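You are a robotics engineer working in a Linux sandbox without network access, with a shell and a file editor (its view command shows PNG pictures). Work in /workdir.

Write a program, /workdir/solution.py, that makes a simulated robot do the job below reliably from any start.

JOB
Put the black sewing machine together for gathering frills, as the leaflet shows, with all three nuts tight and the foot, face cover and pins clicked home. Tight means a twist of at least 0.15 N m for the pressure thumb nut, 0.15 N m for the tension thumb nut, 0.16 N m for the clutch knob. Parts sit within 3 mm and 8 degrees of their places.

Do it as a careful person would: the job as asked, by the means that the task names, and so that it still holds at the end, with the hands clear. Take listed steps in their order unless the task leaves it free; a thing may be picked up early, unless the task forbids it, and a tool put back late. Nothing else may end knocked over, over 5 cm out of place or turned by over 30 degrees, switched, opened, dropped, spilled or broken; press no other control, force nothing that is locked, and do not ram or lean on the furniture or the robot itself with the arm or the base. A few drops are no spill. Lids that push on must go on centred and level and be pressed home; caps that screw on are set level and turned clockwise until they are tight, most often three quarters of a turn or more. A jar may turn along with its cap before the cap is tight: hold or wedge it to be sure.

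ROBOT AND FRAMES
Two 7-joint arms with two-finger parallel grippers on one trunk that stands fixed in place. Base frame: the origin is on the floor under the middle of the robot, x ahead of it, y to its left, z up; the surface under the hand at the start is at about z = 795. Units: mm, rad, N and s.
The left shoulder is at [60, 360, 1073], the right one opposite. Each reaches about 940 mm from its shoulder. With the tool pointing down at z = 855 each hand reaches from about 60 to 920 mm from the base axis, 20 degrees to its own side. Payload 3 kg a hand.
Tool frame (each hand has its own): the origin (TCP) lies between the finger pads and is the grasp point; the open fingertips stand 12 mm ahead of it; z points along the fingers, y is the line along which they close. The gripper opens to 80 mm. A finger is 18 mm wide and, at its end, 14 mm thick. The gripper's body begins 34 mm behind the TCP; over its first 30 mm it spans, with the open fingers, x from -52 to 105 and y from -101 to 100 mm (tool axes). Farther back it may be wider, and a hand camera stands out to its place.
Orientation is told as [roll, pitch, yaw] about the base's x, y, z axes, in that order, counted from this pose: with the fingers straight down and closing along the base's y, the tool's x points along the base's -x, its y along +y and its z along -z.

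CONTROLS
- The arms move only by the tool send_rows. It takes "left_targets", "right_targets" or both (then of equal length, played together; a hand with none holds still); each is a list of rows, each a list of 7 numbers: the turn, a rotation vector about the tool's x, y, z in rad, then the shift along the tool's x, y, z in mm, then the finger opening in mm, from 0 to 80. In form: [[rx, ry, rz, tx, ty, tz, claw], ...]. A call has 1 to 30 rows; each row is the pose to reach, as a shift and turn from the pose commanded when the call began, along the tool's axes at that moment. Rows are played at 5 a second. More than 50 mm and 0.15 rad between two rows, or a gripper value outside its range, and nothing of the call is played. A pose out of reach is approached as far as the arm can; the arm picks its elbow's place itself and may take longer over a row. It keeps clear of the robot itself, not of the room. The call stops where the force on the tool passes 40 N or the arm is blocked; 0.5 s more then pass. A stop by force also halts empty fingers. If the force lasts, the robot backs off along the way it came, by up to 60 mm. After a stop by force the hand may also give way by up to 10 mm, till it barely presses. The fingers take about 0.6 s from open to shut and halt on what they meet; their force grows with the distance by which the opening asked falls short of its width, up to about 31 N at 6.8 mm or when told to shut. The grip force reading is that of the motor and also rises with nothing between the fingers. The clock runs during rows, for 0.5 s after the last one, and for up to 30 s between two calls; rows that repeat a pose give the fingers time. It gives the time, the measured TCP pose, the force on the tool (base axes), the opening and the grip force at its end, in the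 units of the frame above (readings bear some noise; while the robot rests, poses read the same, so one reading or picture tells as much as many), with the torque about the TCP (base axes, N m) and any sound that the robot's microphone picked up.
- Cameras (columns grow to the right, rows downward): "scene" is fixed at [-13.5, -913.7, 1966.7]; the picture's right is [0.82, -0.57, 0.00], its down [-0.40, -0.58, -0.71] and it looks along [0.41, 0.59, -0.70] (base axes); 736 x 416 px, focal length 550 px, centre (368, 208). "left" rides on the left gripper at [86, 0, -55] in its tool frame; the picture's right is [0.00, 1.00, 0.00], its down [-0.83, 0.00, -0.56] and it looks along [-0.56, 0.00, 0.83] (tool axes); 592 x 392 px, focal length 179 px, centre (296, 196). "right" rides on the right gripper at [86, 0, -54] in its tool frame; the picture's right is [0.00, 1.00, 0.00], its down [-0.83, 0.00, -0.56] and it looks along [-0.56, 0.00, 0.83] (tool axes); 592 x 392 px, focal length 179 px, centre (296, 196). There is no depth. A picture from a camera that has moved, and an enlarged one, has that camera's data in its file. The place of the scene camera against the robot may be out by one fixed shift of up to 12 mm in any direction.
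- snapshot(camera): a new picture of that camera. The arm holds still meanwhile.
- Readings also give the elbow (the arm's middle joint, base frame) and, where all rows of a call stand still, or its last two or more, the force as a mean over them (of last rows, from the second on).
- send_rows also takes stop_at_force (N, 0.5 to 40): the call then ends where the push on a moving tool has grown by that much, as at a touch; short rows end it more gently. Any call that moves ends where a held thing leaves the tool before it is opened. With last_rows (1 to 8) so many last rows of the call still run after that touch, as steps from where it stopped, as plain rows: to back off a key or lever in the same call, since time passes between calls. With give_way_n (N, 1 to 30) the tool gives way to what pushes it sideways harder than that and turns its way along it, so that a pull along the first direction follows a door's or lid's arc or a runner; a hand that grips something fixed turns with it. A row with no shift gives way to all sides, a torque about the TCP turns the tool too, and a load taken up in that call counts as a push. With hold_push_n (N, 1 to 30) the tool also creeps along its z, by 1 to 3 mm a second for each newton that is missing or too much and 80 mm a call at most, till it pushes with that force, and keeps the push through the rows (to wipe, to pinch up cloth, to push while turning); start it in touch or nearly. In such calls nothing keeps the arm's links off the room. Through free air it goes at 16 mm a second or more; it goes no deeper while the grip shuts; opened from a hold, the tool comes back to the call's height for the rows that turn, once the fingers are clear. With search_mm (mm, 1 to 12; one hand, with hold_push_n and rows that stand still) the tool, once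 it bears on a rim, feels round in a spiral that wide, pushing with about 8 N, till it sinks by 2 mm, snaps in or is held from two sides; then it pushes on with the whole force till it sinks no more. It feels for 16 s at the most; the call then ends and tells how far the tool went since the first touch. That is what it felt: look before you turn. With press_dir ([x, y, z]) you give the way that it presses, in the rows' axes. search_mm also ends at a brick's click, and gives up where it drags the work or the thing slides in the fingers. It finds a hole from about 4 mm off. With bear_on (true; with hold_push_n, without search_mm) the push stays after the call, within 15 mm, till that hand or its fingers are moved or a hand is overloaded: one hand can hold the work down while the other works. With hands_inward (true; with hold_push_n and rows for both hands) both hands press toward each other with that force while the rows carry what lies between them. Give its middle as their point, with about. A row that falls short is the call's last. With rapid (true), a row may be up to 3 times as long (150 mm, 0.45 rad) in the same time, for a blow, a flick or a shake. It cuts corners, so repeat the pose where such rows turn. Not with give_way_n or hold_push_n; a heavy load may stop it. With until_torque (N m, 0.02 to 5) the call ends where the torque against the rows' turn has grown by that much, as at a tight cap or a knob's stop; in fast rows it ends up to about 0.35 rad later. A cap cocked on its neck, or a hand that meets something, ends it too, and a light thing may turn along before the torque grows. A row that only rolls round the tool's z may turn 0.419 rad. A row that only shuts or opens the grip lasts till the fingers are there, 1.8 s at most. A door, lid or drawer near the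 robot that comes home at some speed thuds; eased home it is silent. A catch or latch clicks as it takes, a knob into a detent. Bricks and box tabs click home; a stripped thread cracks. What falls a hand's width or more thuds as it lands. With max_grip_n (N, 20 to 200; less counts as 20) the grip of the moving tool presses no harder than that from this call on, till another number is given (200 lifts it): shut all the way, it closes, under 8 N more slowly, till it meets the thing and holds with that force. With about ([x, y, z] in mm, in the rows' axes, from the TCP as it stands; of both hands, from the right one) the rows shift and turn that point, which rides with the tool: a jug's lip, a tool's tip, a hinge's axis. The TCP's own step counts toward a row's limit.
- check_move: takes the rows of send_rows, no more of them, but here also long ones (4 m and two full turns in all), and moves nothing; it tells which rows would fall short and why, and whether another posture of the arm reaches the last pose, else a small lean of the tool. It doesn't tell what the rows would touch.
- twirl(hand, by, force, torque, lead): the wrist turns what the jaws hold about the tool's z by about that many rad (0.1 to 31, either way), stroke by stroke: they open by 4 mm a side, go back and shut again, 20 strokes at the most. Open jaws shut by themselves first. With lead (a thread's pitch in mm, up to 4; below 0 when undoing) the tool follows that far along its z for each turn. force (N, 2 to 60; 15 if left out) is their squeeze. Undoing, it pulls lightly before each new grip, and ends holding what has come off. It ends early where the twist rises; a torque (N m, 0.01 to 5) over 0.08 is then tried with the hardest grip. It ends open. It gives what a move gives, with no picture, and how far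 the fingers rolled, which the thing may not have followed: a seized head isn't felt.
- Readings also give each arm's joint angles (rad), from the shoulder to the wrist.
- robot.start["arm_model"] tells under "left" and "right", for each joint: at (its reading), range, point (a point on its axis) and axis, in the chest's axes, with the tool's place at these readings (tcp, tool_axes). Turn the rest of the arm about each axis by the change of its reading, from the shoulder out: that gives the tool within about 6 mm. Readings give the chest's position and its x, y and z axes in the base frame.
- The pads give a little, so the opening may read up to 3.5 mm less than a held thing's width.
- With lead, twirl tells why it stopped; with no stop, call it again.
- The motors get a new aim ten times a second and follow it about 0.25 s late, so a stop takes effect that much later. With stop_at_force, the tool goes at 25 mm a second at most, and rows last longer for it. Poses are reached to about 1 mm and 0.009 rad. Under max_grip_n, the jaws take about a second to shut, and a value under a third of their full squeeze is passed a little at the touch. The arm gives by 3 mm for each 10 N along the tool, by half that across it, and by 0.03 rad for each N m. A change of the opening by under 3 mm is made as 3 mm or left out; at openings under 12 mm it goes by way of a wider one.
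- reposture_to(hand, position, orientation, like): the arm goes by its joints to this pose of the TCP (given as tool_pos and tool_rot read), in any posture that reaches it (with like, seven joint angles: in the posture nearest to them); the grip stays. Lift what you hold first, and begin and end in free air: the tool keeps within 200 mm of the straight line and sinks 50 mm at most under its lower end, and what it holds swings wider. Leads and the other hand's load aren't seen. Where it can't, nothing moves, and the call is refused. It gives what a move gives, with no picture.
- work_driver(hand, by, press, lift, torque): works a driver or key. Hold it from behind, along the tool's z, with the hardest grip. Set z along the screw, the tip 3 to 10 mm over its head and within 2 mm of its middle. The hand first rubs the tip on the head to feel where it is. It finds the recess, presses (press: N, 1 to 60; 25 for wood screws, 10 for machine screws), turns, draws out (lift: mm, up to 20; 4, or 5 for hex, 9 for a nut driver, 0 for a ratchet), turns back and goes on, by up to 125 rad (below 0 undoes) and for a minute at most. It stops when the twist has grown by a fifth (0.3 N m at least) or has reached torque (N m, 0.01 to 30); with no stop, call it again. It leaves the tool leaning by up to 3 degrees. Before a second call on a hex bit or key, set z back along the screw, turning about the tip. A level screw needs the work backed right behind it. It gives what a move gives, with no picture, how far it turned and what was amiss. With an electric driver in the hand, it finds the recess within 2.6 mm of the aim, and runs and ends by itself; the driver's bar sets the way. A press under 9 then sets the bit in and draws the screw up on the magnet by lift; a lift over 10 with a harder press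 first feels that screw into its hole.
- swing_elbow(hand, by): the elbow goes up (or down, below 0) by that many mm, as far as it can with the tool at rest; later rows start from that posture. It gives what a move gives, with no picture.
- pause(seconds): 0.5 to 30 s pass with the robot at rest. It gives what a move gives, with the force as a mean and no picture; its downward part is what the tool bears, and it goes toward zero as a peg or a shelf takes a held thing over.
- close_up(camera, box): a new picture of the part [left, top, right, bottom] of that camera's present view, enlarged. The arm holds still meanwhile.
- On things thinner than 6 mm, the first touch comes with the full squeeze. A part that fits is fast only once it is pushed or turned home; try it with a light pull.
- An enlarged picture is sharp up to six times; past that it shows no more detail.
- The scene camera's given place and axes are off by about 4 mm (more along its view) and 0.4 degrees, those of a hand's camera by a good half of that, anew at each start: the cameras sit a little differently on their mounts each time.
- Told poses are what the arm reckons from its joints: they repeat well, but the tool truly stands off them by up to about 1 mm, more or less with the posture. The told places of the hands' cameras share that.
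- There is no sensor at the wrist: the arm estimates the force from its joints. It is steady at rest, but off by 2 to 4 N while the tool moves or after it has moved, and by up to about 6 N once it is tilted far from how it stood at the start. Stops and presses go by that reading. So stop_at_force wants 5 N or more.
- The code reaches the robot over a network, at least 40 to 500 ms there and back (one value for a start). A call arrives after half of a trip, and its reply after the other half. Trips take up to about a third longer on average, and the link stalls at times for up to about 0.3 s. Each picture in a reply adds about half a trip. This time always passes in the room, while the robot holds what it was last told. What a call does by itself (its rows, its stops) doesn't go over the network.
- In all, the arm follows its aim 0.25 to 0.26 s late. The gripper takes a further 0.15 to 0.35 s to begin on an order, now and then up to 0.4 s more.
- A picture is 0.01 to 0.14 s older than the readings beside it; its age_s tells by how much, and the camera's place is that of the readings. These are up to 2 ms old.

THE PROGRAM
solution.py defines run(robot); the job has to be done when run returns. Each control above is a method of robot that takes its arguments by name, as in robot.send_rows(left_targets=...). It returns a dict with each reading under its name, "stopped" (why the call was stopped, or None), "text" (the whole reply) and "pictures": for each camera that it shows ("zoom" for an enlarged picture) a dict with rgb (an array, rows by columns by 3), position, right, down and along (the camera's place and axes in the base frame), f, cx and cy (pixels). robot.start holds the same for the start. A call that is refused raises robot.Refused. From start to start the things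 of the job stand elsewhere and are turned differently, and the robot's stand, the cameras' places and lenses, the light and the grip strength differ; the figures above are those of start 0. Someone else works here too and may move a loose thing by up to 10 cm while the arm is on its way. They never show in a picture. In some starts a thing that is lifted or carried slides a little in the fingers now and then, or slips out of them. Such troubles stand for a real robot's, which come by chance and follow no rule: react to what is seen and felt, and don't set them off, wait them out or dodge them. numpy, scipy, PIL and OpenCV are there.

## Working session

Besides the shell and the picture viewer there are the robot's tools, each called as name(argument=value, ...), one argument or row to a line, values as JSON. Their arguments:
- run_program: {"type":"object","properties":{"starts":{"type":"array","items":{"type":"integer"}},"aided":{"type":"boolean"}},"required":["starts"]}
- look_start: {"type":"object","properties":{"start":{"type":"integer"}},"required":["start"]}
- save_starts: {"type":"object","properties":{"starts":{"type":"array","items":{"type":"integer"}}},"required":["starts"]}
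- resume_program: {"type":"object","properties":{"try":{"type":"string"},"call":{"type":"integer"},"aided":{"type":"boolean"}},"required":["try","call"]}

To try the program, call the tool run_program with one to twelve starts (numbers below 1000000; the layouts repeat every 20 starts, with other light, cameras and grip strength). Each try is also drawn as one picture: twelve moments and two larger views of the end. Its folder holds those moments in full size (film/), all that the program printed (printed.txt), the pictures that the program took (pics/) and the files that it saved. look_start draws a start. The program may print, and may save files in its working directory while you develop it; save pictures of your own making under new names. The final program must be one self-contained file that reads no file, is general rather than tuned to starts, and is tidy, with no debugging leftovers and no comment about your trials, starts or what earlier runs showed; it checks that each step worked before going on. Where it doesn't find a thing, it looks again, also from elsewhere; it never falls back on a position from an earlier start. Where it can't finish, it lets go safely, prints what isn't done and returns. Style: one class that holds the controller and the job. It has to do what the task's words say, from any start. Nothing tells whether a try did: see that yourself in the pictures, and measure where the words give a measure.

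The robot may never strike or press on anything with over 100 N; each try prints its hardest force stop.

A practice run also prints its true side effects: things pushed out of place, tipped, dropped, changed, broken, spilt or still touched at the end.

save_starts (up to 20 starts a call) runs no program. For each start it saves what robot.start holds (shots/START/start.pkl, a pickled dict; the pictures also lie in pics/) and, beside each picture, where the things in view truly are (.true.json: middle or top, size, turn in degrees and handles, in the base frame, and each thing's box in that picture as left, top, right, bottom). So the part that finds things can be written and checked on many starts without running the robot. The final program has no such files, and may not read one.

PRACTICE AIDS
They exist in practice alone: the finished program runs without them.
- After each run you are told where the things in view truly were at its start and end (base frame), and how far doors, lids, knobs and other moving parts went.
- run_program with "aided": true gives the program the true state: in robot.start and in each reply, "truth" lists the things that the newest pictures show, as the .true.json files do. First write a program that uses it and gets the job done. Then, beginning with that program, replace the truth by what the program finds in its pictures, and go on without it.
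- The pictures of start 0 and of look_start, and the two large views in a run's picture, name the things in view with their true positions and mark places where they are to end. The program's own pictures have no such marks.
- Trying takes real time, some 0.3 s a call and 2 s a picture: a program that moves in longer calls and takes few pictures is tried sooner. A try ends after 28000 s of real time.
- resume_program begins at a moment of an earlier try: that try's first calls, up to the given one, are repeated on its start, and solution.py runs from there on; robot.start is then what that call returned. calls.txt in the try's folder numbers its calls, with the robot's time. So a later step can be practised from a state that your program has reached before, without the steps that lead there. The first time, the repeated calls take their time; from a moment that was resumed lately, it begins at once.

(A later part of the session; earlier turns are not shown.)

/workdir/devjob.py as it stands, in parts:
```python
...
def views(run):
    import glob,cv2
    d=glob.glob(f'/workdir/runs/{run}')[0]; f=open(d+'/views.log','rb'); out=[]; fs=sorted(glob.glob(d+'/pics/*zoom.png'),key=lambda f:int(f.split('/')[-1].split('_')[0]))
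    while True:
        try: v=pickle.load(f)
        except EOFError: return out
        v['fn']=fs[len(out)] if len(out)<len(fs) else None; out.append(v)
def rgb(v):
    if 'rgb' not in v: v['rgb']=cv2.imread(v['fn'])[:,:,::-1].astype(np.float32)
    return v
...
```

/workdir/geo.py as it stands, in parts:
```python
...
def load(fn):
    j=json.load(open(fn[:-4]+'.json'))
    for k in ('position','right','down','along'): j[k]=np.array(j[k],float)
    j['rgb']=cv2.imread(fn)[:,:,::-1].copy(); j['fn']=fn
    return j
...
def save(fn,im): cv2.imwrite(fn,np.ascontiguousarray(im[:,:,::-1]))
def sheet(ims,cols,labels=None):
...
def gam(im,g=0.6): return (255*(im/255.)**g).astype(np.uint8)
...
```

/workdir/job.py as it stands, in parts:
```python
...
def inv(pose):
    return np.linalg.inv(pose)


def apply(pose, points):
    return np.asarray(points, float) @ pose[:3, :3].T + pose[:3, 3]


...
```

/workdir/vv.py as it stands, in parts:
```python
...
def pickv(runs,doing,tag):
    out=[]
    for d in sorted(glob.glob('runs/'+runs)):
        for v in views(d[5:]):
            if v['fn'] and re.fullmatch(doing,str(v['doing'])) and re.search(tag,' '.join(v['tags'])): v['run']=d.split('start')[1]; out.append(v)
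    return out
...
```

```bash
cd /workdir && cat src/f_plan.py src/g_hands.py src/h_job.py
```

```text
    # ---------------------------------------------------------------- choosing how to carry a part

    @staticmethod
    def open_width(name):
        return STEPS[name]["width"] + 14

    def seat(self, name):
        return self.machine @ STEPS[name]["seat"]

    def plan_pick(self, hand, name, hold, pose=None):
        """How the hand gets this hold on the part, which may stand at another pose: cost, way and posture."""
        pose = self.parts[name]["pose"] if pose is None else pose
        turns = range(0, 360, KINDS[NAMES[name]].get("period", 30 if hold[2, 2] < -0.99 else 15))
        low = name == "foot" and hold[2, 2] > -0.6
        back = pose @ shift(-45, 0, 45) @ inv(pose) if low else shift(z=HOVER)
        ways = [[back @ pose @ turn(Z, angle) @ hold, pose @ turn(Z, angle) @ hold] for angle in turns]
        on_bed = pose[2, 3] > self.machine[2, 3] - 5
        with self.supposing(**{name: pose}):
            return self.choose(hand, ways, self.open_width(name), [name, "room", "tray"] + ["machine"] * bool(on_bed))

    def plan_fit(self, hand, name, hold):
        """How the hand takes the part to its seat with this hold: cost, way and posture."""
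        step, seat, ways = STEPS[name], self.seat(name), []
        for roll in step.get("rolls", ALL_ROUND):
            home = seat @ shift(z=step.get("ends", 0)) @ turn(Z, roll) @ hold
            if name == "foot":
                ways.append([seat @ shift(*offset) @ hold for offset in ((-70, 0, 22), (-45, 0, 0), (-5, 0, 0))])
            else:
                stroke = [home @ turn(Z, angle) for angle in (85, 170)] * step.get("screw", False)
                ways.append([shift(*seat[:3, 2] * (step["meets"] + 22 - step.get("ends", 0))) @ home, home, *stroke])
        with self.supposing(**{name: None}):
            return self.choose(hand, ways, step["width"] + 6, ["machine", *self.done], need=0)

    def takers(self, name):
        """The hands and holds that can take the part to its seat, each with its cost, the best first."""
        takers = [(self.plan_fit(hand, name, hold)[0] + self.doubt[hand], hand, hold)
                  for hand in HANDS for hold in STEPS[name]["grasps"]]
        return sorted((taker for taker in takers if np.isfinite(taker[0])), key=cheapest)

    def givers(self, name):
        """The hands and holds that can take the part away from where it is, the best first."""
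        tip, givers = KINDS[NAMES[name]]["tip"], []
        for leans in ((0,), (15, -15), (30, -30), (45, -45), (-55,)):
            holds = [grasp(tip + 9 * np.sin(np.radians(abs(lean))) * (tip < 9), lean) for lean in leans]
            if name == "cover":
                holds = [turn(Z, angle) @ hold for hold in holds for angle in range(0, 180, 30)]
            if name in ("plate", "foot") and leans[0]:
                holds += [shift(z=tip) @ turn(X, side) @ shift(z=-tip) @ hold for hold in holds for side in (-10, 10)]
            givers += [(self.plan_pick(hand, name, hold)[0] + self.doubt[hand] + abs(leans[0]) / 30, hand, hold)
                       for hand in HANDS for hold in holds]
            if min(givers, key=cheapest)[0] < 7 and (leans[0] or name != "foot"):
                break
        if min(givers, key=cheapest)[0] > 12:
            givers += [(self.plan_pick(hand, name, hold)[0] + 3, hand, hold)
                       for hand in HANDS for hold in self.awkward_holds(hand, name)]
        return sorted((giver for giver in givers if np.isfinite(giver[0])), key=cheapest)

    def awkward_holds(self, hand, name):
        """Of many random holds that lean every way, the few that leave hand and arm the most room."""
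        model, pose, half = KINDS[NAMES[name]], self.parts[name]["pose"], STEPS[name]["width"] / 2
        holds, slants = [], []
        for yaw, lean, side in self.random.uniform((0, -70, -21), (360, 45, 21), (12000, 3)):
            across, along = np.sin(np.radians(np.abs((side, lean))))
            tip = (half + 13) * across + 7 * along + (0.5 if name not in ("plate", "cover", "wheel") else model["tip"])
            tip = max(tip, model["size"][2] - 12)
            if tip + half * across < model["size"][2] - 2.5:
                yaw = yaw // 180 * 180 if name in ("plate", "foot") else yaw
                holds.append(turn(Z, yaw) @ shift(z=tip) @ turn(X, side) @ grasp(0, lean))
                slants.append(abs(side))
        tools = pose @ np.array(holds)
        room = np.minimum(self.box_gap(*self.hand_balls(hand, tools, fingers=False), self.obstacles()),
                          self.box_gap(*self.hand_balls(hand, tools, 2 * half + 14), self.obstacles([name, "room", "tray"])))
        tried = np.repeat([k for k in np.flatnonzero(room > 2) if self.in_reach(hand, [tools[k]])][:600], 12).astype(int)
        if not len(tried):
            return []
        q, good = self.solve(hand, tools[tried], self.seeds(len(tried)) + (0, 1, 0, -1, 0, 0, 0), 30)
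        low, high = self.arms[hand]["limits"]
        good &= np.minimum(q - low, high - q).min(1) > 0.06
        q, tried = q[good], tried[good]
        if not len(tried):
            return []
        merit = np.minimum(np.minimum(self.gap(hand, q, with_hand=False), 3 * room[tried]), 25) - np.array(slants)[tried] / 2
        best = np.argsort(-merit)[:8]
        self.found[hand] += list(q[best])
        return [holds[k] for k in dict.fromkeys(tried[best])]

    def free_spots(self, name):
        """Poses on the table at which the part has room, the middle between the arms first."""
        places = plane(self.machine @ shift(0, -60, TABLE), (225, 500), 25).reshape(-1, 3)
        radius = np.hypot(*KINDS[NAMES[name]]["size"][:2])
        keep_free = [box(*spans, self.machine) for spans in WORKING_ROOM]
        room = self.box_gap(places[:, None] + 5 * Z, radius, self.obstacles([name, "room"]) + keep_free)
        cost = np.linalg.norm(places[:, :2] - (430, 0), axis=1) + 6 * np.maximum(0, 70 - room)
        cost[(room < 25) | (apply(inv(self.machine), places)[:, 0] < radius - 230)] = np.inf
        spots = []
        for k in np.argsort(cost)[:np.isfinite(cost).sum()]:
            if len(spots) < 10 and all(np.linalg.norm(places[k] - spot) > 60 for spot in spots):
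                spots.append(places[k])
        return [shift(*spot) @ turn(Z, yaw) for spot in spots for yaw in range(0, KINDS[NAMES[name]].get("period", 1), 45)]

    def plan_relay(self, name, takers, givers, limit=np.inf):
        """The hand, hold and spot by which the part gets to where one of the takers can have it."""
        best = limit, None
        spots = [self.machine @ spot for spot in BED_SPOTS] * (name == "foot") + self.free_spots(name)
        for spot in spots:
            onward = min(fit + self.plan_pick(hand, name, hold, spot)[0] for fit, hand, hold in takers[:4])
            for cost, hand, hold in givers[:8]:
                if cost + onward < best[0]:
                    there = self.plan_pick(hand, name, hold, spot)[0] / 2
                    best = min(best, (cost + there + onward, (hand, hold, spot)), key=cheapest)
            if best[1] and best[0] < givers[0][0] + takers[0][0] + 8:
                break
        return best[1]

    def plan(self, name):
        """The hand and hold that take the part on, and the spot where it is to be taken anew, if it must be."""
        takers = self.takers(name)
        if not takers:
            raise RuntimeError("no arm reaches its seat")
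        cost, *direct = min(((fit + self.plan_pick(hand, name, hold)[0], hand, hold, None)
                             for fit, hand, hold in takers), key=cheapest)
        relay = cost > takers[0][0] + 7 and self.plan_relay(name, takers, self.givers(name), cost)
        if not relay and not np.isfinite(cost):
            raise RuntimeError("no arm can take it")
        return relay or direct

    def troublesome(self, name):
        """Whether the part stands in the hands' way to the foot's seat, or will be hard to get at later."""
        if name == "foot":
            return False
        hold, seat = STEPS["foot"]["grasps"][0], self.seat("foot")
        balls = self.hand_balls("left", [seat @ shift(x, 0, 0) @ hold for x in (-45, -25, -5)], 20, load=False)
        if self.box_gap(*balls, [self.part_box(self.parts[name])]).min() < 8:
            return True
        earlier = list(STEPS)[:list(STEPS).index(name)]
        with self.supposing(**{step: self.seat(step) for step in earlier}):
            later = self.givers(name)
        return not later or later[0][0] > 7 and self.givers(name)[0][0] < later[0][0] - 2

    # ---------------------------------------------------------------- taking and putting down

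    def sight(self, hand, name, reach):
        """The part as the hand's camera sees it within so far of its place in the map, and the view."""
        kind, pose = self.parts[name]["kind"], self.parts[name]["pose"]
        x, y, z = KINDS[kind]["size"]
        view = self.shoot(hand, apply(pose, (0, 0, 0.7 * z)), 2 * (max(x, y) + reach) + 10 + z / 2)
        guesses = [pose] + [found for _, found in self.scan(view, kind, pose, (reach, reach))[:2]]
        found = [self.settle(view, kind, guess)[1] for guess in guesses]
        scores = self.likeness(view, kind, found)
        if scores.max() < 0.3:
            self.lose(name)
            raise RuntimeError("it is not where it was")
        turns = [found[scores.argmax()] @ turn(Z, angle) for angle in range(0, 360, KINDS[kind].get("period", 360))]
        return dict(self.parts[name], pose=max(turns, key=lambda way: way[:3, 0] @ pose[:3, 0]), score=scores.max()), view

    def locate(self, hand, name):
        """Puts the part right in the map by a look from as straight above as the hand can get."""
        here, eye = self.tool(hand), self.eye(hand)
        aside = (self.parts[name]["pose"] - eye)[:3, 3] * (1, 1, 0)
        looks = [shift(*aside * share) @ shift(z=rise) @ here for share in (1, 0.7, 0.4) for rise in (0, 40)]
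        look = next((look for look in looks if self.may_go(hand, look)), None)
        if look is not None:
            self.exits[hand].append(here)
            self.move(hand, look)
        self.parts[name] = self.sight(hand, name, 8 if NAMES[name] == "pin" else 25)[0]
        if look is not None:
            self.move(hand, self.exits[hand].pop())

    def lose(self, name):
        self.last_seen[name] = self.parts.pop(name)["pose"]

    @staticmethod
    def shade(view, pose):
        """How light a reel's thread is beside its upper flange."""
        toward = unit((view["pose"] - pose)[:3, 3] * (1, 1, 0))
        sides = np.array([apply(turn(Z, angle), toward) for angle in range(-40, 41, 10)])
        thread, flange = (np.nanmedian(sample(view, pose[:3, 3] + radius * sides + np.reshape(heights, (-1, 1, 1)) * Z))
                          for radius, heights in ((14.5, (15, 20, 25, 30)), (12, (42,))))
        return thread / flange

    def bring(self, hand, plan):
        """Takes the hand to the start of a planned way, and gives that way."""
        _, way, q = plan
        if way is None or not self.travel(hand, q):
            raise RuntimeError(f"the {hand} arm has no free way there")
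        self.exits[hand] = [way[0]]
        return way

    def pick(self, hand, name, hold):
        """Takes the part with this hold and lifts it."""
        plan = self.plan_pick(hand, name, hold)
        self.withdraw(hand)
        self.grip(hand, self.open_width(name))
        over, goal = self.bring(hand, plan)
        back, planned = (over - goal)[:3, 3], self.parts[name]["pose"]
        from_above = abs(back @ Z) > 0.9 * np.linalg.norm(back)
        if from_above:
            self.locate(hand, name)
        goal = self.parts[name]["pose"] @ inv(planned) @ goal
        if np.linalg.norm((goal - over)[:3, 3] + back) > 6:
            raise RuntimeError("it has been moved")
        self.move(hand, shift(*0.45 * back) @ goal)
        if from_above and NAMES[name] != "pin":
            part, view = self.sight(hand, name, 8)
            if np.linalg.norm((part["pose"] - self.parts[name]["pose"])[:3, 3]) > 3.5:
                self.parts[name] = part
                raise RuntimeError("it has been moved")
            if name == "reel 1" and "felt 2" in self.done and hold[2, 2] < -0.99:
                self.parts[name]["shade"] = self.shade(view, part["pose"])
                if self.parts[name]["shade"] > self.parts.get("reel 2", {}).get("shade", 0.5):
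                    self.swap_reels()
                    raise RuntimeError("this is the lighter reel")
        self.reach(hand, shift(*3 * unit(back)) @ goal, 4, stop_at_force=10)
        if not self.slide(hand, -3 * unit(back), 0.7, stop_at_force=6):
            self.slide(hand, 0.3 * unit(back))
        if abs(self.grip(hand, 0) - STEPS[name]["width"]) > 3:
            self.grip(hand, self.open_width(name))
            self.lose(name)
            raise RuntimeError("the fingers did not get it")
        self.take(hand, name, hold @ twist(untwist(inv(goal) @ self.tool(hand)) * (0, 1, 0, 1, 0, 1)))
        self.check_hold(hand)
        self.slide(hand, 10 * Z, 4)
        self.move(hand, self.exits[hand].pop(), 15)

    def swap_reels(self):
        reels = {name: self.parts.pop(name) for name in ("reel 1", "reel 2") if name in self.parts}
        self.parts.update({"reel 2" if name == "reel 1" else "reel 1": part for name, part in reels.items()})

    def take(self, hand, name, hold):
        """Enters in the map that the hand has the part, in this hold."""
        self.parts.pop(name, None)
        self.held[hand] = name, hold
        edges = KINDS[NAMES[name]]["edges"][0][::3, :3]
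        points = apply(inv(hold), np.vstack([edges, edges * (1, 1, 0)]))
        self.load[hand] = np.c_[points, np.full(len(points), 10 if name == "wheel" else 4)]

    def carried(self, hand):
        """The pose of the part that the hand holds."""
        return self.tool(hand) @ inv(self.held[hand][1])

    def let_go(self, hand, pose):
        """Enters in the map that the hand's part is now at the pose, or with None that it is lost."""
        self.last_seen[self.held[hand][0]] = self.carried(hand)
        name, _ = self.held.pop(hand)
        self.load[hand] = np.zeros((0, 4))
        if pose is not None:
            self.parts[name] = dict(kind=NAMES[name], pose=pose, score=1)

    def release(self, hand, pose, out):
        """Opens the fingers round the part, which stays at the pose, and draws the hand out this way."""
        name = self.held[hand][0]
        self.let_go(hand, pose)
        self.grip(hand, STEPS[name]["width"] + (5 if name in ("case", "bobbin") else 9))
        self.slide(hand, 12 * out, 4)
        while self.exits[hand]:
            self.move(hand, self.exits[hand].pop(), 20)

    def put_down(self, hand, spot):
        name, hold = self.held[hand]
        _, goal = self.bring(hand, self.plan_pick(hand, name, hold, spot))
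        self.check_hold(hand)
        self.reach(hand, shift(z=9) @ goal, 15)
        self.slide(hand, -13 * Z, 1, stop_at_force=6)
        there = self.carried(hand)
        self.release(hand, shift(*there[:2, 3], spot[2, 3]) @ turn(Z, np.degrees(roll_pitch_yaw(there)[2])), Z)
        self.locate(hand, name)

    def check_hold(self, hand):
        """Looks at the part in the fingers."""
        name, hold = self.held[hand]
        x, y, z = KINDS[NAMES[name]]["size"]
        self.shoot(hand, apply(self.carried(hand), (0, 0, z / 2)), max(2 * x, z) + 25)

    # ---------------------------------------------------------------- fitting

    def way_out(self, name):
        return -self.seat(name)[:3, 0] if name == "foot" else self.seat(name)[:3, 2]

    def depth(self, hand):
        """How far the held part still is from its seat, along its way in."""
        name = self.held[hand][0]
        return (self.carried(hand) - self.seat(name))[:3, 3] @ self.way_out(name)

    def fit(self, hand):
        """Takes the held part to its seat, makes it fast there and lets go."""
        name, hold = self.held[hand]
        step, out = STEPS[name], self.way_out(name)
        way = self.bring(hand, self.plan_fit(hand, name, hold))
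        self.check_hold(hand)
        if name == "foot":
            self.exits[hand].append(way.pop(1))
            self.move(hand, self.exits[hand][-1])
        self.reach(hand, shift(*out * (step["meets"] + 5 - step.get("ends", 0))) @ way[1], 15)
        self.heard = ""
        self.insert(hand)
        if step.get("screw"):
            self.screw(hand)
        if step.get("click") and name != "foot":
            self.click(hand, -out)
        self.release(hand, self.seat(name), out)
        if name == "foot":
            self.push_foot_home(hand, way)
        self.on_seat(hand, name)
        self.done.append(name)

    def insert(self, hand):
        """Feels the held part into its hole or onto its stud."""
        name = self.held[hand][0]
        step, out = STEPS[name], self.way_out(name)
        ends = step.get("ends", 0)
        beyond = 0 if step.get("drop") or name == "foot" else 3
        for search in (0, 3, 5):
            if search:
                self.press(hand, -out, 10, search_mm=search)
            if self.depth(hand) > ends - beyond + 0.5:
                self.slide(hand, -out * (self.depth(hand) - ends + beyond), 1.5, stop_at_force=9)
            if self.depth(hand) < ends + step.get("play", 2.5):
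                return
        raise RuntimeError("it does not go in")

    def click(self, hand, way):
        for force in (26, 30):
            self.press(hand, way, force, 12)
            if "snap" in self.heard:
                return
        raise RuntimeError("it did not click home")

    def screw(self, hand):
        """Turns the held nut until it is tight."""
        name = self.held[hand][0]
        for _ in range(6):
            if self.call("twirl", hand, by=12.5, force=15, torque=0.25, lead=1.0)["fingers rolled"] < 12:
                break
        self.grip(hand, 0)
        self.play(hand, [(0, 0, 0.02 * k, 0, 0, 0) for k in range(1, 21)], until_torque=0.2)

    def push_foot_home(self, hand, way):
        """Pushes the foot, which sits loosely on its peg, with the shut fingers until it clicks."""
        ahead = -self.way_out("foot")
        self.grip(hand, 0)
        self.exits[hand] = [way[0], shift(*-40 * ahead) @ way[1]]
        self.move(hand, self.exits[hand][-1])
        self.reach(hand, shift(*-17 * ahead - Z) @ way[1], 15)
        self.slide(hand, 15 * ahead, 1.5, stop_at_force=10)
        self.click(hand, ahead)
        self.withdraw(hand)

    def on_seat(self, hand, name):
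        self.shoot(hand, apply(self.seat(name), (0, 0, 5)), 2 * max(KINDS[NAMES[name]]["size"]) + 30)

    # ---------------------------------------------------------------- the job

    def search(self, name):
        """Looks for a part that is not in the map: round where it was last, then everywhere."""
        places = [apply(self.machine, (x, y, TABLE)) for _, x, y in SURVEY + SECOND_SURVEY]
        if name in self.last_seen:
            last = np.r_[self.last_seen[name][:2, 3], places[0][2]]
            places = [last] + sorted(places, key=lambda place: np.linalg.norm(place - last))
        for place in places:
            self.look_over(HANDS[bool(place[1] < 40)], place)
            if name in self.parts:
                return
        raise RuntimeError("it was not found")

    def advance(self, name):
        """Does the next thing that the part needs."""
        holder = next((hand for hand in self.held if self.held[hand][0] == name), None)
        if holder:
            self.put_down(holder, self.free_spots(name)[0])
        elif name not in self.parts:
            self.search(name)
        else:
            hand, hold, spot = self.plan(name)
            self.pick(hand, name, hold)
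            if spot is None:
                self.fit(hand)
            else:
                self.put_down(hand, spot)

    def make_room(self, name):
        with self.supposing(**dict.fromkeys(self.parts)):
            takers = self.takers(name)
        givers = self.givers(name)
        relay = takers and givers and self.plan_relay(name, takers, givers)
        if relay:
            self.pick(relay[0], name, relay[1])
            self.put_down(relay[0], relay[2])

    def persist(self, name, action, finished):
        for _ in range(7):
            if finished():
                return
            try:
                action(name)
            except RuntimeError as trouble:
                print(f"{name}: {trouble}")
        if not finished():
            raise RuntimeError(f"the {name} could not be fitted")

    def work(self):
        self.find_machine()
        self.calibrate()
        self.find_leaflet()
        self.survey()
        for name in STEPS:
            if name in self.parts and self.troublesome(name):
                try:
                    self.make_room(name)
                except RuntimeError as trouble:
                    print(f"{name}: {trouble}")
        for name in STEPS:
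            self.persist(name, self.advance, lambda: name in self.done)
        for hand in HANDS:
            self.park(hand)
```

```bash
cd /workdir && cat devjob.py harness.py tr.sh lg2.py vv.py; ls runs | tail -30
```

```text
"""Practice wrapper: logs views and state."""
from job import *
from harness import *
import sys
class Dev(SewingMachineJob):
    def shoot(s,hand,point,span):
        v=super().shoot(hand,point,span)
        f=sys._getframe(1); tags=[]
        while f and len(tags)<3: tags.append(f.f_code.co_name); f=f.f_back
        pickle.dump(dict({k:x for k,x in v.items() if k!='rgb'},n=s.robot.n,tags=tags,point=np.array(point),span=span,tool=s.tool(hand),machine=s.machine,doing=getattr(s,'doing',None),truth=s.robot.truth,held=dict(getattr(s,'held',{}))),open('views.log','ab'))
        return v
    def say(s,*a): print(f"#{s.robot.n} {s.now['time']:.0f}s",*a,file=open('trace.txt','a'))
    def M(s,p): return apply(inv(s.machine),p[:3,3]).round(1).tolist()
    def advance(s,name):
        s.doing=name; return super().advance(name)
    def make_room(s,name):
        s.doing=name; s.say('make_room',name); return super().make_room(name)
    def survey(s):
        super().survey(); pickle.dump(state(s),open('map.pkl','wb'))
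        s.say('survey',s.machine[:3,3].round(1),'missing',[n for n in NAMES if n not in s.parts],'low',{n:round(float(p['score']),2) for n,p in s.parts.items() if p['score']<0.55})
    def pick(s,hand,name,hold):
        s.notes=[]; at=s.M(s.parts[name]['pose'])
        try: return super().pick(hand,name,hold)
        finally: s.say('pick',name,hand[0],f'lean{np.degrees(np.arccos(-hold[2,2])):.0f}',at,*s.notes,'o',s.now[hand+'_opening'])
    def sight(s,hand,name,reach):
        a=s.parts[name]['pose']; s.notes=getattr(s,'notes',[]); b,v=super().sight(hand,name,reach); e=(v['pose']-a)[:3,3]
        s.notes.append(f"[{b['score']:.2f} {np.linalg.norm(a[:3,3]-b['pose'][:3,3]):.1f} {np.degrees(np.arccos(unit(e)[2])):.0f}d]"+(f"sh{s.shade(v,b['pose']):.2f}" if name[:4]=='reel' and reach<10 else '')); return b,v
    def put_down(s,hand,spot):
        name=s.held[hand][0]; s.notes=[]; super().put_down(hand,spot); s.say('   put',name,s.M(s.parts[name]['pose']),*s.notes)
    def call(s,control,hand,**k):
        q0=s.joints(hand); m0=np.array(s.now[hand+'_moment']); r=super().call(control,hand,**k)
        if 'until_torque' in k: s.notes.append('U(%s roll %.2f M %.2f>%.2f)'%('stop' if r['stopped'] else 'free',s.joints(hand)[6]-q0[6],m0@s.tool(hand)[:3,2],r[hand+'_moment']@s.tool(hand)[:3,2])+r.get('heard','')); return r
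        if getattr(s,'fitting',None) and ('stop_at_force' in k or 'hold_push_n' in k or control=='twirl'):
            n,hold=s.fitting; P=inv(s.seat(n))@s.tool(hand)@inv(hold); F=s.seat(n)[:3,:3].T@r[hand+'_ft_force']
            s.notes.append(('S%d'%k['search_mm'] if 'search_mm' in k else 'P' if 'hold_push_n' in k else 'T%.1f'%r['fingers rolled'] if control=='twirl' else 'stop' if r['stopped'] else 'free')+'(%.1f %.1f %.1f|%.0f %.0f %.0f)'%(*P[:3,3],*F)+r.get('heard',''))
        elif r.get('heard') or r['stopped'] and 'changed by' not in r['stopped']: s.say('      >>',control,hand,r['stopped'] and r['stopped'].split('): ')[-1][:50],r.get('heard',''),s.M(s.tool(hand)))
        return r
    def fit(s,hand):
        s.notes=[]; s.fitting=s.held[hand]
        try: return super().fit(hand)
        finally: s.say('   fit',s.fitting[0],hand[0],*s.notes); s.fitting=None
def views(run):
    import glob,cv2
    d=glob.glob(f'/workdir/runs/{run}')[0]; f=open(d+'/views.log','rb'); out=[]; fs=sorted(glob.glob(d+'/pics/*zoom.png'),key=lambda f:int(f.split('/')[-1].split('_')[0]))
    while True:
        try: v=pickle.load(f)
        except EOFError: return out
        v['fn']=fs[len(out)] if len(out)<len(fs) else None; out.append(v)
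def rgb(v):
    if 'rgb' not in v: v['rgb']=cv2.imread(v['fn'])[:,:,::-1].astype(np.float32)
    return v
def state(J): return {k:getattr(J,k) for k in('machine','mount','bias','fixed','parts')}
"""Practice harness: logs calls, keeps checkpoints."""
import pickle, json, os, time, numpy as np
np.set_printoptions(precision=2,suppress=True,linewidth=190)
class Proxy:
    def __init__(s,robot,n=0,verbose=True):
        s._r=robot; s.n=n; s.start=robot.start; s.Refused=robot.Refused; s.job=None; s.verbose=verbose; s.truth=None
    def __getattr__(s,name):
        f=getattr(s._r,name)
        def g(**kw):
            try: r=f(**kw)
            except s.Refused as e:
                print('   REFUSED',name,e,file=open('trace.txt','a')); raise
            s.n+=1; s.truth=r.get('truth')
            if 'left_tool_pos' in r: pickle.dump((s.n,name,kw,{k:v for k,v in r.items() if k not in('pictures','truth','arm_model')}),open('log.pkl','ab'))
            if s.verbose and 'left_tool_pos' in r and name not in('snapshot','close_up') and (s.verbose>1 or r['stopped'] or 'heard' in r or 'out of reach' in r['text'] or name!='reposture_to' and (len(kw)>1 or 'mean force' in r['text'])):
                hs=[kw['hand']] if 'hand' in kw else [h for h in('left','right') if h+'_targets' in kw]
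                for h in hs:
                    p=np.array(r[h+'_tool_pos'])
                    if s.job is not None and s.job.machine is not None: p=np.linalg.inv(s.job.machine)[:3]@np.r_[p,1]
                    o={k:(np.round(v,2).tolist() if k!='hand' else v) for k,v in kw.items() if k not in('left_targets','right_targets','hand','position','orientation','like')}
                    dq=f" dq={np.abs(np.array(kw['like'])-r[h+'_joint angles']).max():.2f}" if 'like' in kw else ''
                    print(f"  #{s.n} {r['time']} {name[:6]} {h[0]} p={p.round(1).tolist()} F={r[h+'_ft_force']} M={np.linalg.norm(r[h+'_moment']):.2f} o={r[h+'_opening']}/{r[h+'_gripper_force']}{dq}",'STOP' if r['stopped'] else '',*o.values(), ('q='+str(np.round(r[h+'_joint angles'],2).tolist())) if s.verbose>1 else '')
                for l in r['text'].split('\n'):
                    if l and 'changed by as much' not in l and not l.startswith(('time','left_','right_','chest','left joints','right joints','stops so far','hardest press')): print('      >>',l.replace('the commanded pose now lies on the row\'s line, as far along as the tool got','').replace('the force on the tool changed by as much as was asked','force'))
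            return r
        return g
def checkpoint(J,tag):
    d={k:v for k,v in J.__dict__.items() if k not in('robot',)}
    d['now']={k:v for k,v in d['now'].items() if k!='pictures'}
    pickle.dump((J.robot.n,d),open(f'state_{tag}.pkl','wb')); print(f'== CHECKPOINT {tag} call {J.robot.n}')
def begin(cls,robot,verbose=True):
    if robot.start.get('time',1)<0.01:
        P=Proxy(robot,0,verbose); J=cls(P); J.resumed=None
    else:
        import glob
        best=None
        for f in sorted(glob.glob('/workdir/runs/*/state_*.pkl'))[::-1]:
            try: n_,d_=pickle.load(open(f,'rb'))
            except Exception: continue
            dt=robot.start['time']-d_['now']['time']
            dq=max(np.abs(np.array(robot.start[h+'_joint angles'])-d_['now'][h+'_joint angles']).max() for h in('left','right'))
            e=dq*100+abs(dt)
            if best is None or e<best[0]-1e-9: best=(e,f,n_,d_)
            if e<0.1: break
        _,fn,n,d=best; print('resumed',fn,best[0])
        J=cls.__new__(cls); J.__dict__.update(d); P=J.robot=Proxy(robot,n,verbose); J.resumed=fn.split('state_')[1][:-4]
        if 'left_tool_pos' in robot.start: J.now=robot.start
    P.job=J
    return J
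sed -e 's/ \+/ /g' -e 's/send_rows //' -e 's/^#[0-9]* [0-9]*s //' -e 's/, -60.3\]/]/' -e 's/ lean0//' "$@"
from job import *
import pickle,sys,glob
d=glob.glob('runs/'+sys.argv[1])[0]; M=pickle.load(open(d+'/map.pkl','rb'))['machine']; a,b=int(sys.argv[2]),int(sys.argv[3]); f=open(d+'/log.pkl','rb')
while True:
    try: n,name,kw,r=pickle.load(f)
    except EOFError: break
    if a<=n<=b and name!='close_up':
        h=kw.get('hand') or ('left' if 'left_targets' in kw else 'right')
        print(n,r['time'],name[:5],h[0],len(kw.get(h+'_targets',[])),apply(inv(M),r[h+'_tool_pos']).round(1).tolist(),'F',r[h+'_ft_force'],'o',r[h+'_opening'],r[h+'_gripper_force'],(r['stopped'] or '').replace('the force on the tool ','')[:60],r.get('heard',''),*[f'{k[:6]}={v}' for k,v in kw.items() if k in('stop_at_force','hold_push_n','search_mm')])
"""vv.py RUN doing tag [cols] : sheet of logged views"""
from devjob import *
from geo import save,sheet,gam
import sys,glob,re
def pickv(runs,doing,tag):
    out=[]
    for d in sorted(glob.glob('runs/'+runs)):
        for v in views(d[5:]):
            if v['fn'] and re.fullmatch(doing,str(v['doing'])) and re.search(tag,' '.join(v['tags'])): v['run']=d.split('start')[1]; out.append(v)
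    return out
if __name__=='__main__':
    V=pickv(*sys.argv[1:4]); cols=int(sys.argv[4]) if len(sys.argv)>4 else 4; V=V[:int(sys.argv[5])] if len(sys.argv)>5 else V[:16]
    w=1300//cols
    save('v/a.png',sheet([gam(cv2.resize(rgb(v)['rgb'],(w,w*392//592),interpolation=cv2.INTER_AREA),0.7) for v in V],cols,[f"{v['run']} #{v['n']} {v['doing']} {v['tags'][0]}" for v in V]))
013_start0
014_start0
015_start0
015_start20
015_start40
015_start60
016_start0
016_start20
016_start40
016_start60
017_start100
017_start101
017_start102
017_start103
017_start107
017_start108
017_start109
017_start111
018_start120
018_start124
018_start125
018_start128
019_start140
019_start145
019_start148
019_start156
020_start145
020_start148
020_start151
020_start156
```

```bash
cd /workdir && sh tr.sh runs/020_start151/trace.txt | cut -c1-330
```

```text
survey [539.8 271.5 800.5] missing [] low {}
pick case l lean20 [-209.9, 54.7] o 44.1
!! case it is not where it was
pick case l lean20 [-209.5, 56.2] o 44.1
!! case it is not where it was
pick case l lean20 [-209.7, 56.0] o 44.1
!! case it is not where it was
GAVE UP case
pick bobbin l lean15 [-55.6, 356.5] [0.33 0.8 0d] [0.91 0.3 49d] o 18.2
fit bobbin l free(0.2 -0.3 -3.1|1 3 1)
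pick plate l lean15 [-157.0, 213.1] [0.44 0.8 0d] [0.67 0.5 49d] o 7.2
fit plate l stop(-0.2 0.5 4.0|-0 1 1) S3(-0.2 -1.0 -0.2|2 2 1) stop(-0.2 -0.6 -0.4|1 2 0)
pick foot r lean18 [-143.0, 60.7] [0.76 0.6 19d] [0.62 0.5 47d] o 13.3
put foot [-72.9, -1.6, 0.0] [0.83 2.6 36d]
pick foot r lean58 [-72.9, -1.6, 0.0] o 12.9
fit foot r free(-5.6 -0.8 -0.1|-1 -1 3) stop(-10.3 0.4 0.0|-1 -1 1) P(-8.7 1.8 0.3|-26 -15 5)snap free(-33.4 -1.4 -0.8|1 -1 3) free(-59.0 -1.5 20.5|1 -3 2)
pick cover l [-76.5, 441.5] [0.61 1.0 0d] [0.82 0.7 38d] o 17.1
fit cover l stop(0.2 -0.3 0.2|1 2 5) P(0.3 -0.6 -0.2|1 4 26) P(0.9 -0.6 -1.0|0 4 30)snap
pick disc 1 l [88.1, 312.2, -44.1] [0.83 0.9 0d] [0.81 1.0 39d] o 25.5
fit disc 1 l stop(0.0 0.6 0.1|-2 3 2)
pick disc 2 l [93.6, 367.4, -44.1] [0.87 1.0 0d] [0.72 0.4 39d] o 25.5
fit disc 2 l stop(-0.4 0.1 0.4|-1 3 1)
pick short_spring l [-74.8, 267.0] [0.76 0.8 0d] [0.68 0.7 39d] o 16.0
fit short_spring l stop(-0.1 -0.2 0.4|-0 3 2)
pick tension_nut r [-231.5, -301.8] [0.63 0.5 1d] [0.65 0.4 39d] o 25.5
fit tension_nut r
!! tension_nut the right arm has no free way there
put tension_nut [-123.9, -260.3] [0.58 1.2 10d]
pick tension_nut r [-123.9, -260.3] [0.56 0.4 10d] [0.72 0.3 39d] o 25.5
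fit tension_nut r
!! tension_nut it slipped out of the fingers
pick tension_nut r [-114.3, -284.7] [0.47 0.4 10d] [0.65 0.9 39d] o 25.8
fit tension_nut r stop(-0.1 0.4 12.9|1 -2 1) S3(0.2 0.0 6.5|2 -4 2) free(0.2 0.0 6.4|2 -8 8) T12.5(0.7 -0.3 5.3|3 -2 -0) T12.5(0.5 0.1 3.8|2 -1 1) T12.5(0.3 -0.1 1.6|1 -2 -0) T0.2(-0.3 -0.2 1.7|3 -3 -0) U(stop roll 0.01 M 0.22>0.36)
pick long_spring l [-215.8, -244.7] [0.86 0.6 0d] [0.50 0.4 38d] o 0.0
!! long_spring it slipped out of the fingers
pick long_spring l [-215.2, -245.2] [0.87 0.6 0d] [0.49 0.5 38d] o 13.3
fit long_spring l stop(0.5 -0.0 0.9|-1 1 -1)
pick pressure_nut l [-108.3, 350.4] [0.81 0.2 0d] [0.76 0.3 39d] o 24.3
fit pressure_nut l
!! pressure_nut it slipped out of the fingers
!! pressure_nut it was not found
!! pressure_nut it was not found
!! pressure_nut it was not found
!! pressure_nut it was not found
!! pressure_nut it was not found
GAVE UP pressure_nut
pick wheel r [-67.4, -403.5] [0.57 0.8 0d] [0.65 0.6 35d] o 33.8
fit wheel r
!! wheel it slipped out of the fingers
pick wheel r [-68.9, -458.7] [0.58 0.4 0d] [0.56 0.4 35d] o 33.4
fit wheel r stop(-0.7 0.4 2.2|-6 -1 4)
pick washer l [83.0, 257.8, -44.1] [0.80 0.3 1d] [0.93 0.6 39d] o 30.0
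fit washer l stop(-0.8 0.5 1.2|-3 -1 1)
pick knob r [-180.2, -65.4] [0.68 0.5 10d] [0.62 0.9 39d] o 41.4
 REFUSED reposture_to it found no way there; nothing moved
fit knob r stop(-0.3 0.5 13.1|-0 -2 4) S3(-0.2 1.4 8.4|-0 -2 5) free(-0.2 1.4 8.4|1 -0 11) T12.5(-0.8 1.5 5.9|1 -2 2) T12.5(-1.5 1.3 3.7|1 -2 3) T12.5(-0.7 1.5 0.9|1 -3 3) T0.0(-0.7 1.4 0.8|1 -3 2) U(stop roll 0.01 M -0.38>-0.08)
pick pin 1 l [143.6, 261.7, -51.1] [0.60 0.6 0d] o 5.3
fit pin 1 l stop(-0.2 0.6 11.1|-0 1 -2) S3(-0.1 0.8 5.5|1 0 -1) stop(-0.1 0.8 5.3|1 0 -1) P(0.6 -0.1 0.2|-2 3 26)snap
pick pin 2 l [140.1, 225.9, -51.1] [0.68 1.1 1d] o 5.3
fit pin 2 l stop(0.4 -0.9 6.1|-0 2 1) P(1.4 -1.3 0.7|-4 3 26)snap
pick felt 1 l [147.9, 306.5, -44.1] [0.91 0.5 1d] [0.88 0.6 40d] o 27.7
fit felt 1 l free(0.5 -0.9 13.6|1 3 1)
pick felt 2 l [153.3, 361.3, -44.1] [0.90 1.3 0d] [0.88 0.5 39d] o 27.0
fit felt 2 l free(-0.2 -0.6 12.2|-1 3 0)
pick reel 1 r lean30 [-6.3, -262.0] [0.71 0.1 42d] [0.57 1.3 55d]sh0.48 o 30.0
put reel 1 [-150.7, -285.5] [0.74 1.2 15d]
pick reel 1 l [-150.7, -285.5] o 44.1
!! reel 1 it is not where it was
pick reel 1 l [-100.3, -340.7] [0.91 0.3 17d] [0.86 0.0 34d]sh0.53 o 44.1
!! reel 1 this is the lighter reel
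pick reel 1 l [63.9, -418.9] [0.94 0.7 9d] [0.74 0.5 34d]sh0.29 o 31.5
fit reel 1 l free(1.1 -0.4 4.4|-1 1 0) free(1.1 -0.3 0.4|-2 2 7)
pick reel 2 l [-100.3, -340.4] [0.90 0.1 17d] [0.84 0.5 33d]sh0.51 o 31.5
fit reel 2 l free(0.4 0.0 4.5|0 3 -1) free(0.2 0.1 0.2|-0 4 6)
end; not done ['case', 'pressure_nut']
```

```bash
cd /workdir && sh tr.sh runs/020_start156/trace.txt | cut -c1-260
```

```text
survey [639.3 70.5 800.2] missing [] low {}
pick case l lean20 [-85.0, 357.3] o 43.9
!! case it is not where it was
pick case l lean20 [-85.0, 357.3] o 43.9
!! case it is not where it was
pick case l lean20 [-85.0, 357.4] o 43.9
!! case it is not where it was
GAVE UP case
pick bobbin l lean15 [-184.1, 357.0] o 33.0
!! bobbin it is not where it was
pick bobbin l lean15 [-183.9, 356.4] o 33.0
!! bobbin it is not where it was
pick bobbin l lean15 [-183.9, 356.8] o 33.0
!! bobbin it is not where it was
GAVE UP bobbin
pick plate l lean15 [-165.3, 221.2] [0.44 1.2 1d] [0.78 0.5 50d] o 7.3
fit plate l stop(-0.3 0.9 3.8|-0 1 1) S3(1.0 -2.0 -1.2|-1 2 -0) free(1.0 -2.0 -1.2|-2 3 4)
pick foot l lean15 [-136.7, 99.3] [0.82 1.1 24d] [0.77 0.3 47d] o 13.3
put foot [-76.6, 172.6, 0.0] [0.77 1.0 24d]
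pick foot r lean58 [-76.6, 172.6, 0.0] o 13.0
fit foot r stop(-9.6 -0.3 0.7|-3 1 -0) S3(-2.0 -0.8 0.5|-3 1 -0) free(-9.2 0.6 -1.1|-6 -0 1) P(-7.8 0.8 -0.7|-26 -6 3)snap free(-35.0 -1.1 -0.3|-2 0 0) free(-60.0 -0.3 22.0|-3 1 -0)
pick cover l [-68.1, 468.6] [0.56 0.7 0d] [0.79 0.7 38d] o 16.9
fit cover l free(0.3 -0.3 -0.4|3 -2 5) P(0.8 -0.5 -4.0|-2 5 26)snap
pick disc 1 l [55.8, 352.9, -44.1] [0.83 0.5 0d] [0.66 0.4 40d] o 25.2
fit disc 1 l stop(0.0 -0.3 -0.2|-1 1 -1)
pick disc 2 l [78.8, 402.8, -44.1] [0.82 0.5 0d] [0.77 0.4 41d] o 25.5
fit disc 2 l stop(-0.2 -0.6 0.3|-2 1 0)
pick short_spring l [-215.7, 156.3] [0.75 0.7 0d] [0.60 0.0 40d] o 15.9
fit short_spring l free(-0.5 -0.8 0.1|1 3 5)
pick tension_nut l [-187.5, 42.9] [0.75 0.5 10d] [0.72 0.7 40d] o 25.5
fit tension_nut l stop(0.4 -0.6 5.8|-2 1 -0) T12.5(1.2 -0.9 3.1|-2 1 -1) T12.5(0.4 -0.9 0.6|-3 2 -1) T12.5(1.0 -0.8 -2.7|-2 1 -0) T0.4(1.3 -1.3 -2.9|-2 1 -0) U(stop roll -0.01 M -0.27>0.02)
pick long_spring r [-165.1, -44.7] [0.74 0.2 10d] [0.60 0.3 38d] o 13.0
fit long_spring r free(0.3 0.3 0.6|-1 -1 5)
pick pressure_nut l [-89.5, 275.4] [0.72 0.4 0d] [0.78 0.0 39d] o 23.7
fit pressure_nut l free(0.3 -0.3 6.8|-2 1 6) T12.5(0.2 -0.2 5.7|-0 1 0) T12.5(0.6 -0.1 3.8|-1 2 1) T12.5(-0.3 -0.0 3.1|-2 1 1) T2.6(0.4 0.2 2.8|-1 0 0) U(stop roll -0.02 M 0.03>0.04)
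pick wheel r [-117.5, -461.3] [0.58 1.0 0d] [0.54 1.0 35d] o 33.8
fit wheel r stop(-0.5 -0.3 7.3|-8 2 -1) S3(-0.8 -1.0 0.0|-5 4 2) free(-0.9 -1.1 0.0|-5 8 7)
pick washer l [33.0, 302.5, -44.1] [0.88 0.4 0d] [0.69 0.5 40d] o 30.2
put washer [-201.2, -59.5] [0.95 1.4 0d]
pick washer r [-201.2, -59.5] [0.83 0.1 0d] [0.70 0.6 40d] o 30.2
fit washer r free(-0.8 -0.4 -0.0|-5 1 5)
pick knob r lean15 [7.5, -265.9] [0.56 0.1 38d] [0.62 2.1 50d] o 40.8
put knob [-173.8, -59.8] [0.75 1.2 13d]
pick knob r [-173.8, -59.8] [0.72 0.7 10d] [0.54 0.5 39d] o 41.1
fit knob r free(-0.4 -0.8 7.8|-1 1 4) T12.5(-0.6 -0.6 4.7|-1 1 -1) T12.5(-1.0 -0.5 2.2|-1 1 0) T12.5(-0.5 -0.3 0.1|0 2 0) T1.9(-0.7 -0.6 -0.1|-1 3 0) U(stop roll 0.01 M 0.53>0.66)
pick pin 1 l [91.6, 286.8, -51.1] [0.67 0.7 0d] o 5.2
fit pin 1 l stop(0.8 -0.1 5.9|-0 2 2) P(1.1 -0.8 0.2|-4 3 25)snap
pick pin 2 l [76.6, 254.0, -51.1] [0.72 1.0 8d] o 5.2
fit pin 2 l stop(0.1 -1.4 5.6|-1 1 1) P(0.6 -1.5 0.6|-3 2 25)snap
pick felt 1 l [110.4, 327.8, -44.1] [0.85 1.2 0d] [0.85 0.6 40d] o 27.8
fit felt 1 l free(0.0 0.1 13.3|-0 1 -0)
pick felt 2 l [133.2, 377.6, -44.1] [0.85 0.5 1d] [0.86 0.3 40d] o 27.8
fit felt 2 l free(-0.1 0.2 13.3|-0 1 -0)
pick reel 1 l [-145.5, -236.8] [0.92 0.7 27d] [0.85 0.2 34d]sh0.45 o 30.9
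fit reel 1 l free(-0.4 -0.4 4.3|-1 1 0) free(-0.3 -0.1 0.5|-1 2 6)
pick reel 2 r [40.0, -364.3] [0.97 1.2 0d] [0.77 0.1 34d]sh0.25 o 30.9
fit reel 2 r free(-0.1 -0.1 4.7|-1 -0 -0) free(-0.5 -0.4 0.1|-3 -1 6)
end; not done ['case', 'bobbin']
```

```bash
cd /workdir && grep -n "slipped\|pick tension\|pick long\|pick pressure\|pick wheel" runs/020_start151/trace.txt | cut -c1-100; cat > t_slip.py <<'EOF'
from job import *
import pickle,sys,glob
for d in sorted(glob.glob('runs/'+sys.argv[1])):
    try: M=pickle.load(open(d+'/map.pkl','rb'))['machine']
    except Exception: continue
    f=open(d+'/log.pkl','rb'); L=[]
    while True:
        try: L.append(pickle.load(f))
        except EOFError: break
    for i,(n,name,kw,r) in enumerate(L):
        if name=='close_up': continue
        h=kw.get('hand') or ('left' if 'left_targets' in kw else 'right')
        prev=[x for x in L[max(0,i-12):i] if x[1]!='close_up']
        if prev and r[h+'_opening']<1.5 and prev[-1][3][h+'_opening']>3 and prev[-1][3][h+'_gripper_force']>15 and name!='twirl':
            print(d)
            for n_,name_,kw_,r_ in prev[-5:]+[L[i]]:
                print('   ',n_,r_['time'],name_[:6],len(kw_.get(h+'_targets',[])),apply(inv(M),r_[h+'_tool_pos']).round(0).tolist(),np.round(r_[h+'_tool_rot'],2).tolist(),'o',r_[h+'_opening'],r_[h+'_gripper_force'],(r_['stopped'] or '')[:150],r_.get('heard',''))
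EOF
python t_slip.py '0[12]*'
```

```text
25:#435 673s pick tension_nut r lean0 [-231.5, -301.8, -60.3] [0.63 0.5 1d] [0.65 0.4 39d] o 25.5
29:#460 715s pick tension_nut r lean0 [-123.9, -260.3, -60.3] [0.56 0.4 10d] [0.72 0.3 39d] o 25.5
31:#461 727s !! tension_nut it slipped out of the fingers
32:#479 759s pick tension_nut r lean0 [-114.3, -284.7, -60.3] [0.47 0.4 10d] [0.65 0.9 39d] o 25.8
34:#533 998s pick long_spring l lean0 [-215.8, -244.7, -60.3] [0.86 0.6 0d] [0.50 0.4 38d] o 0.0
35:#533 998s !! long_spring it slipped out of the fingers
36:#555 1034s pick long_spring l lean0 [-215.2, -245.2, -60.3] [0.87 0.6 0d] [0.49 0.5 38d] o 13.3
38:#580 1070s pick pressure_nut l lean0 [-108.3, 350.4, -60.3] [0.81 0.2 0d] [0.76 0.3 39d] o 24.3
40:#581 1072s !! pressure_nut it slipped out of the fingers
47:#894 1842s pick wheel r lean0 [-67.4, -403.5, -60.3] [0.57 0.8 0d] [0.65 0.6 35d] o 33.8
49:#899 1848s !! wheel it slipped out of the fingers
50:#916 1871s pick wheel r lean0 [-68.9, -458.7, -60.3] [0.58 0.4 0d] [0.56 0.4 35d] o 33.4
runs/019_start145
    158 336.9 send_r 1 [-177.0, 193.0, -43.0] [0.0, -0.35, -0.78] o 43.8 0.1  
    159 337.8 send_r 1 [-177.0, 194.0, -41.0] [0.0, -0.35, -0.78] o 43.8 0.0  
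    160 339.9 send_r 2 [-177.0, 194.0, -41.0] [0.0, -0.35, -0.78] o 29.7 38.7  
    161 341.1 send_r 2 [-177.0, 193.0, -33.0] [0.0, -0.35, -0.78] o 29.7 39.2  
    162 342.9 send_r 5 [-177.0, 193.0, 39.0] [0.0, -0.35, -0.78] o 29.7 38.9  
    163 344.9 repost 0 [-146.0, 177.0, 118.0] [-0.0, -0.37, -0.82] o 0.0 29.7 stopped (left hand): the held thing left the tool; the commanded pose is now the measured one thud
runs/020_start151
    455 709.4 send_r 1 [-123.0, -261.0, -43.0] [-0.0, 0.0, 0.52] o 39.5 0.1  
    456 711.0 send_r 5 [-123.0, -261.0, -46.0] [-0.0, 0.0, 0.52] o 39.5 0.1  
    457 712.4 send_r 2 [-123.0, -261.0, -46.0] [-0.0, 0.0, 0.52] o 25.5 40.0  
    459 713.7 send_r 3 [-124.0, -261.0, -36.0] [-0.0, 0.0, 0.52] o 25.5 40.6  
    460 715.4 send_r 5 [-124.0, -262.0, 34.0] [0.0, 0.0, 0.52] o 25.5 40.0  
    461 726.8 repost 0 [-118.0, -282.0, 41.0] [-0.08, 0.09, 0.7] o 0.0 31.1 stopped (right hand): the held thing left the tool; the commanded pose is now the measured one 
runs/020_start151
    527 991.1 send_r 9 [-215.0, -245.0, -39.0] [0.0, 0.0, 0.0] o 27.7 0.1  
    528 991.9 send_r 1 [-216.0, -244.0, -40.0] [-0.01, -0.0, 0.0] o 27.7 0.1  
    529 993.5 send_r 5 [-216.0, -244.0, -43.0] [-0.01, -0.0, 0.0] o 27.7 0.0  
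    530 994.9 send_r 2 [-216.0, -244.0, -42.0] [-0.01, -0.0, 0.0] o 13.7 39.6  
    532 996.2 send_r 3 [-216.0, -244.0, -33.0] [-0.01, -0.0, 0.0] o 13.7 39.6  
    533 997.8 send_r 5 [-215.0, -245.0, 38.0] [0.0, -0.0, 0.0] o 0.0 31.5 stopped in row 5 (left hand): the held thing left the tool; the commanded pose is now the measured one 
runs/020_start151
    575 1063.3 send_r 1 [-109.0, 350.0, -41.0] [0.0, -0.0, 0.0] o 37.2 0.1  
    576 1064.9 send_r 5 [-108.0, 350.0, -45.0] [0.0, -0.0, 0.0] o 37.2 0.0  
    577 1066.5 send_r 2 [-108.0, 350.0, -45.0] [0.0, -0.0, 0.0] o 24.3 39.9  
    579 1067.9 send_r 3 [-109.0, 350.0, -34.0] [0.0, -0.0, 0.0] o 24.3 39.8  
    580 1069.5 send_r 5 [-108.0, 351.0, 36.0] [0.0, -0.0, 0.0] o 24.3 39.7  
    581 1072.1 repost 0 [-108.0, 351.0, 330.0] [0.0, -0.0, 0.0] o 0.0 28.6 stopped (left hand): the held thing left the tool; the commanded pose is now the measured one thud
runs/020_start151
    894 1841.5 send_r 5 [-68.0, -404.0, 50.0] [-0.0, 0.0, 0.0] o 33.8 39.7  
    895 1844.1 repost 0 [-139.0, -611.0, 264.0] [0.03, 0.24, -1.37] o 33.8 40.2  
    896 1845.1 repost 0 [-170.0, -622.0, 292.0] [0.01, 0.33, -1.56] o 33.8 40.2  
    897 1846.3 repost 0 [-128.0, -552.0, 276.0] [0.04, 0.59, -1.34] o 33.8 40.0  
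    898 1847.5 repost 0 [-92.0, -482.0, 256.0] [0.2, 0.81, -1.09] o 33.8 39.9  
    899 1848.2 repost 0 [-91.0, -482.0, 259.0] [0.2, 0.82, -1.09] o 0.0 31.1 stopped (right hand): the held thing left the tool; the commanded pose is now the measured one thud
```

```bash
cd /workdir && cat truth.py | head -40; python - <<'EOF'
from devjob import *
V=views('020_start151')
M=V[-1]['machine']
last=None
for v in V:
    t=v['truth']
    if not t: continue
    for o in (t if isinstance(t,list) else t.get('things',[])):
        if 'pressure thumb' in str(o.get('name','')) or 'hand wheel' in str(o.get('name','')):
            s=str({k:o[k] for k in o if k not in('box',)})
            if s!=last and 'pressure' in s: print(v['n'],s[:400]); last=s
EOF
```

```text
import json,glob,numpy as np,pickle
def truth(s):
    T={}
    for f in glob.glob(f'/workdir/shots/{s}/pics/*.true.json'):
        d=json.load(open(f)); d=d['things'] if isinstance(d,dict) else d
        for t in d: T[(t['name'],tuple(t['centre']))]=t
    return list(T.values())
2 {'name': 'pressure thumb nut', 'centre': [432.0, 621.0, 748.0], 'size': [24.0, 24.0, 16.0], 'yaw': 163.0, 'tilt': 0, 'foot_top_z': [740.0, 756.0]}
583 {'name': 'pressure thumb nut', 'centre': [442.0, 612.0, 753.0], 'size': [24.0, 24.0, 16.0], 'yaw': 67.0, 'tilt': 90, 'foot_top_z': [738.0, 767.0]}
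```

```bash
cd /workdir && ls runs/020_start151 runs/020_start151/film; cat runs/020_start151/printed.txt | tail -20; ls runs/020_start151/pics | tail -3
```

```text
runs/020_start151:
calls.txt
film
film.png
log.pkl
map.pkl
pics
printed.txt
solution.py
trace.txt
views.log

runs/020_start151/film:
00_0s.png
01_55s.png
02_136s.png
03_225s.png
04_346s.png
05_531s.png
06_837s.png
07_1046s.png
08_1301s.png
09_1616s.png
10_2228s.png
11_2520s.png
not done ['case', 'pressure_nut']
980_zoom.png
993_zoom.json
993_zoom.png
```

```bash
cd /workdir && python - <<'EOF'
from vv import *
V=[v for v in pickv('020_start1[45]*','.*','^sight pick')]
seen={}
for v in V:
    if v['doing'] not in seen: seen[v['doing']]=v
V=[v for v in pickv('019_start14*','case|bobbin|pin 1','^sight')]
for v in V:
    if v['doing'] not in seen: seen[v['doing']]=v
V=[v for k,v in seen.items() if k not in('disc 2','felt 2')]
w=330
save('v/a.png',sheet([gam(cv2.resize(rgb(v)['rgb'],(w,w*392//592),interpolation=cv2.INTER_AREA),0.7) for v in V],4,[f"{v['run']} {v['doing']}" for v in V]))
EOF
```

```text
(no output)
```

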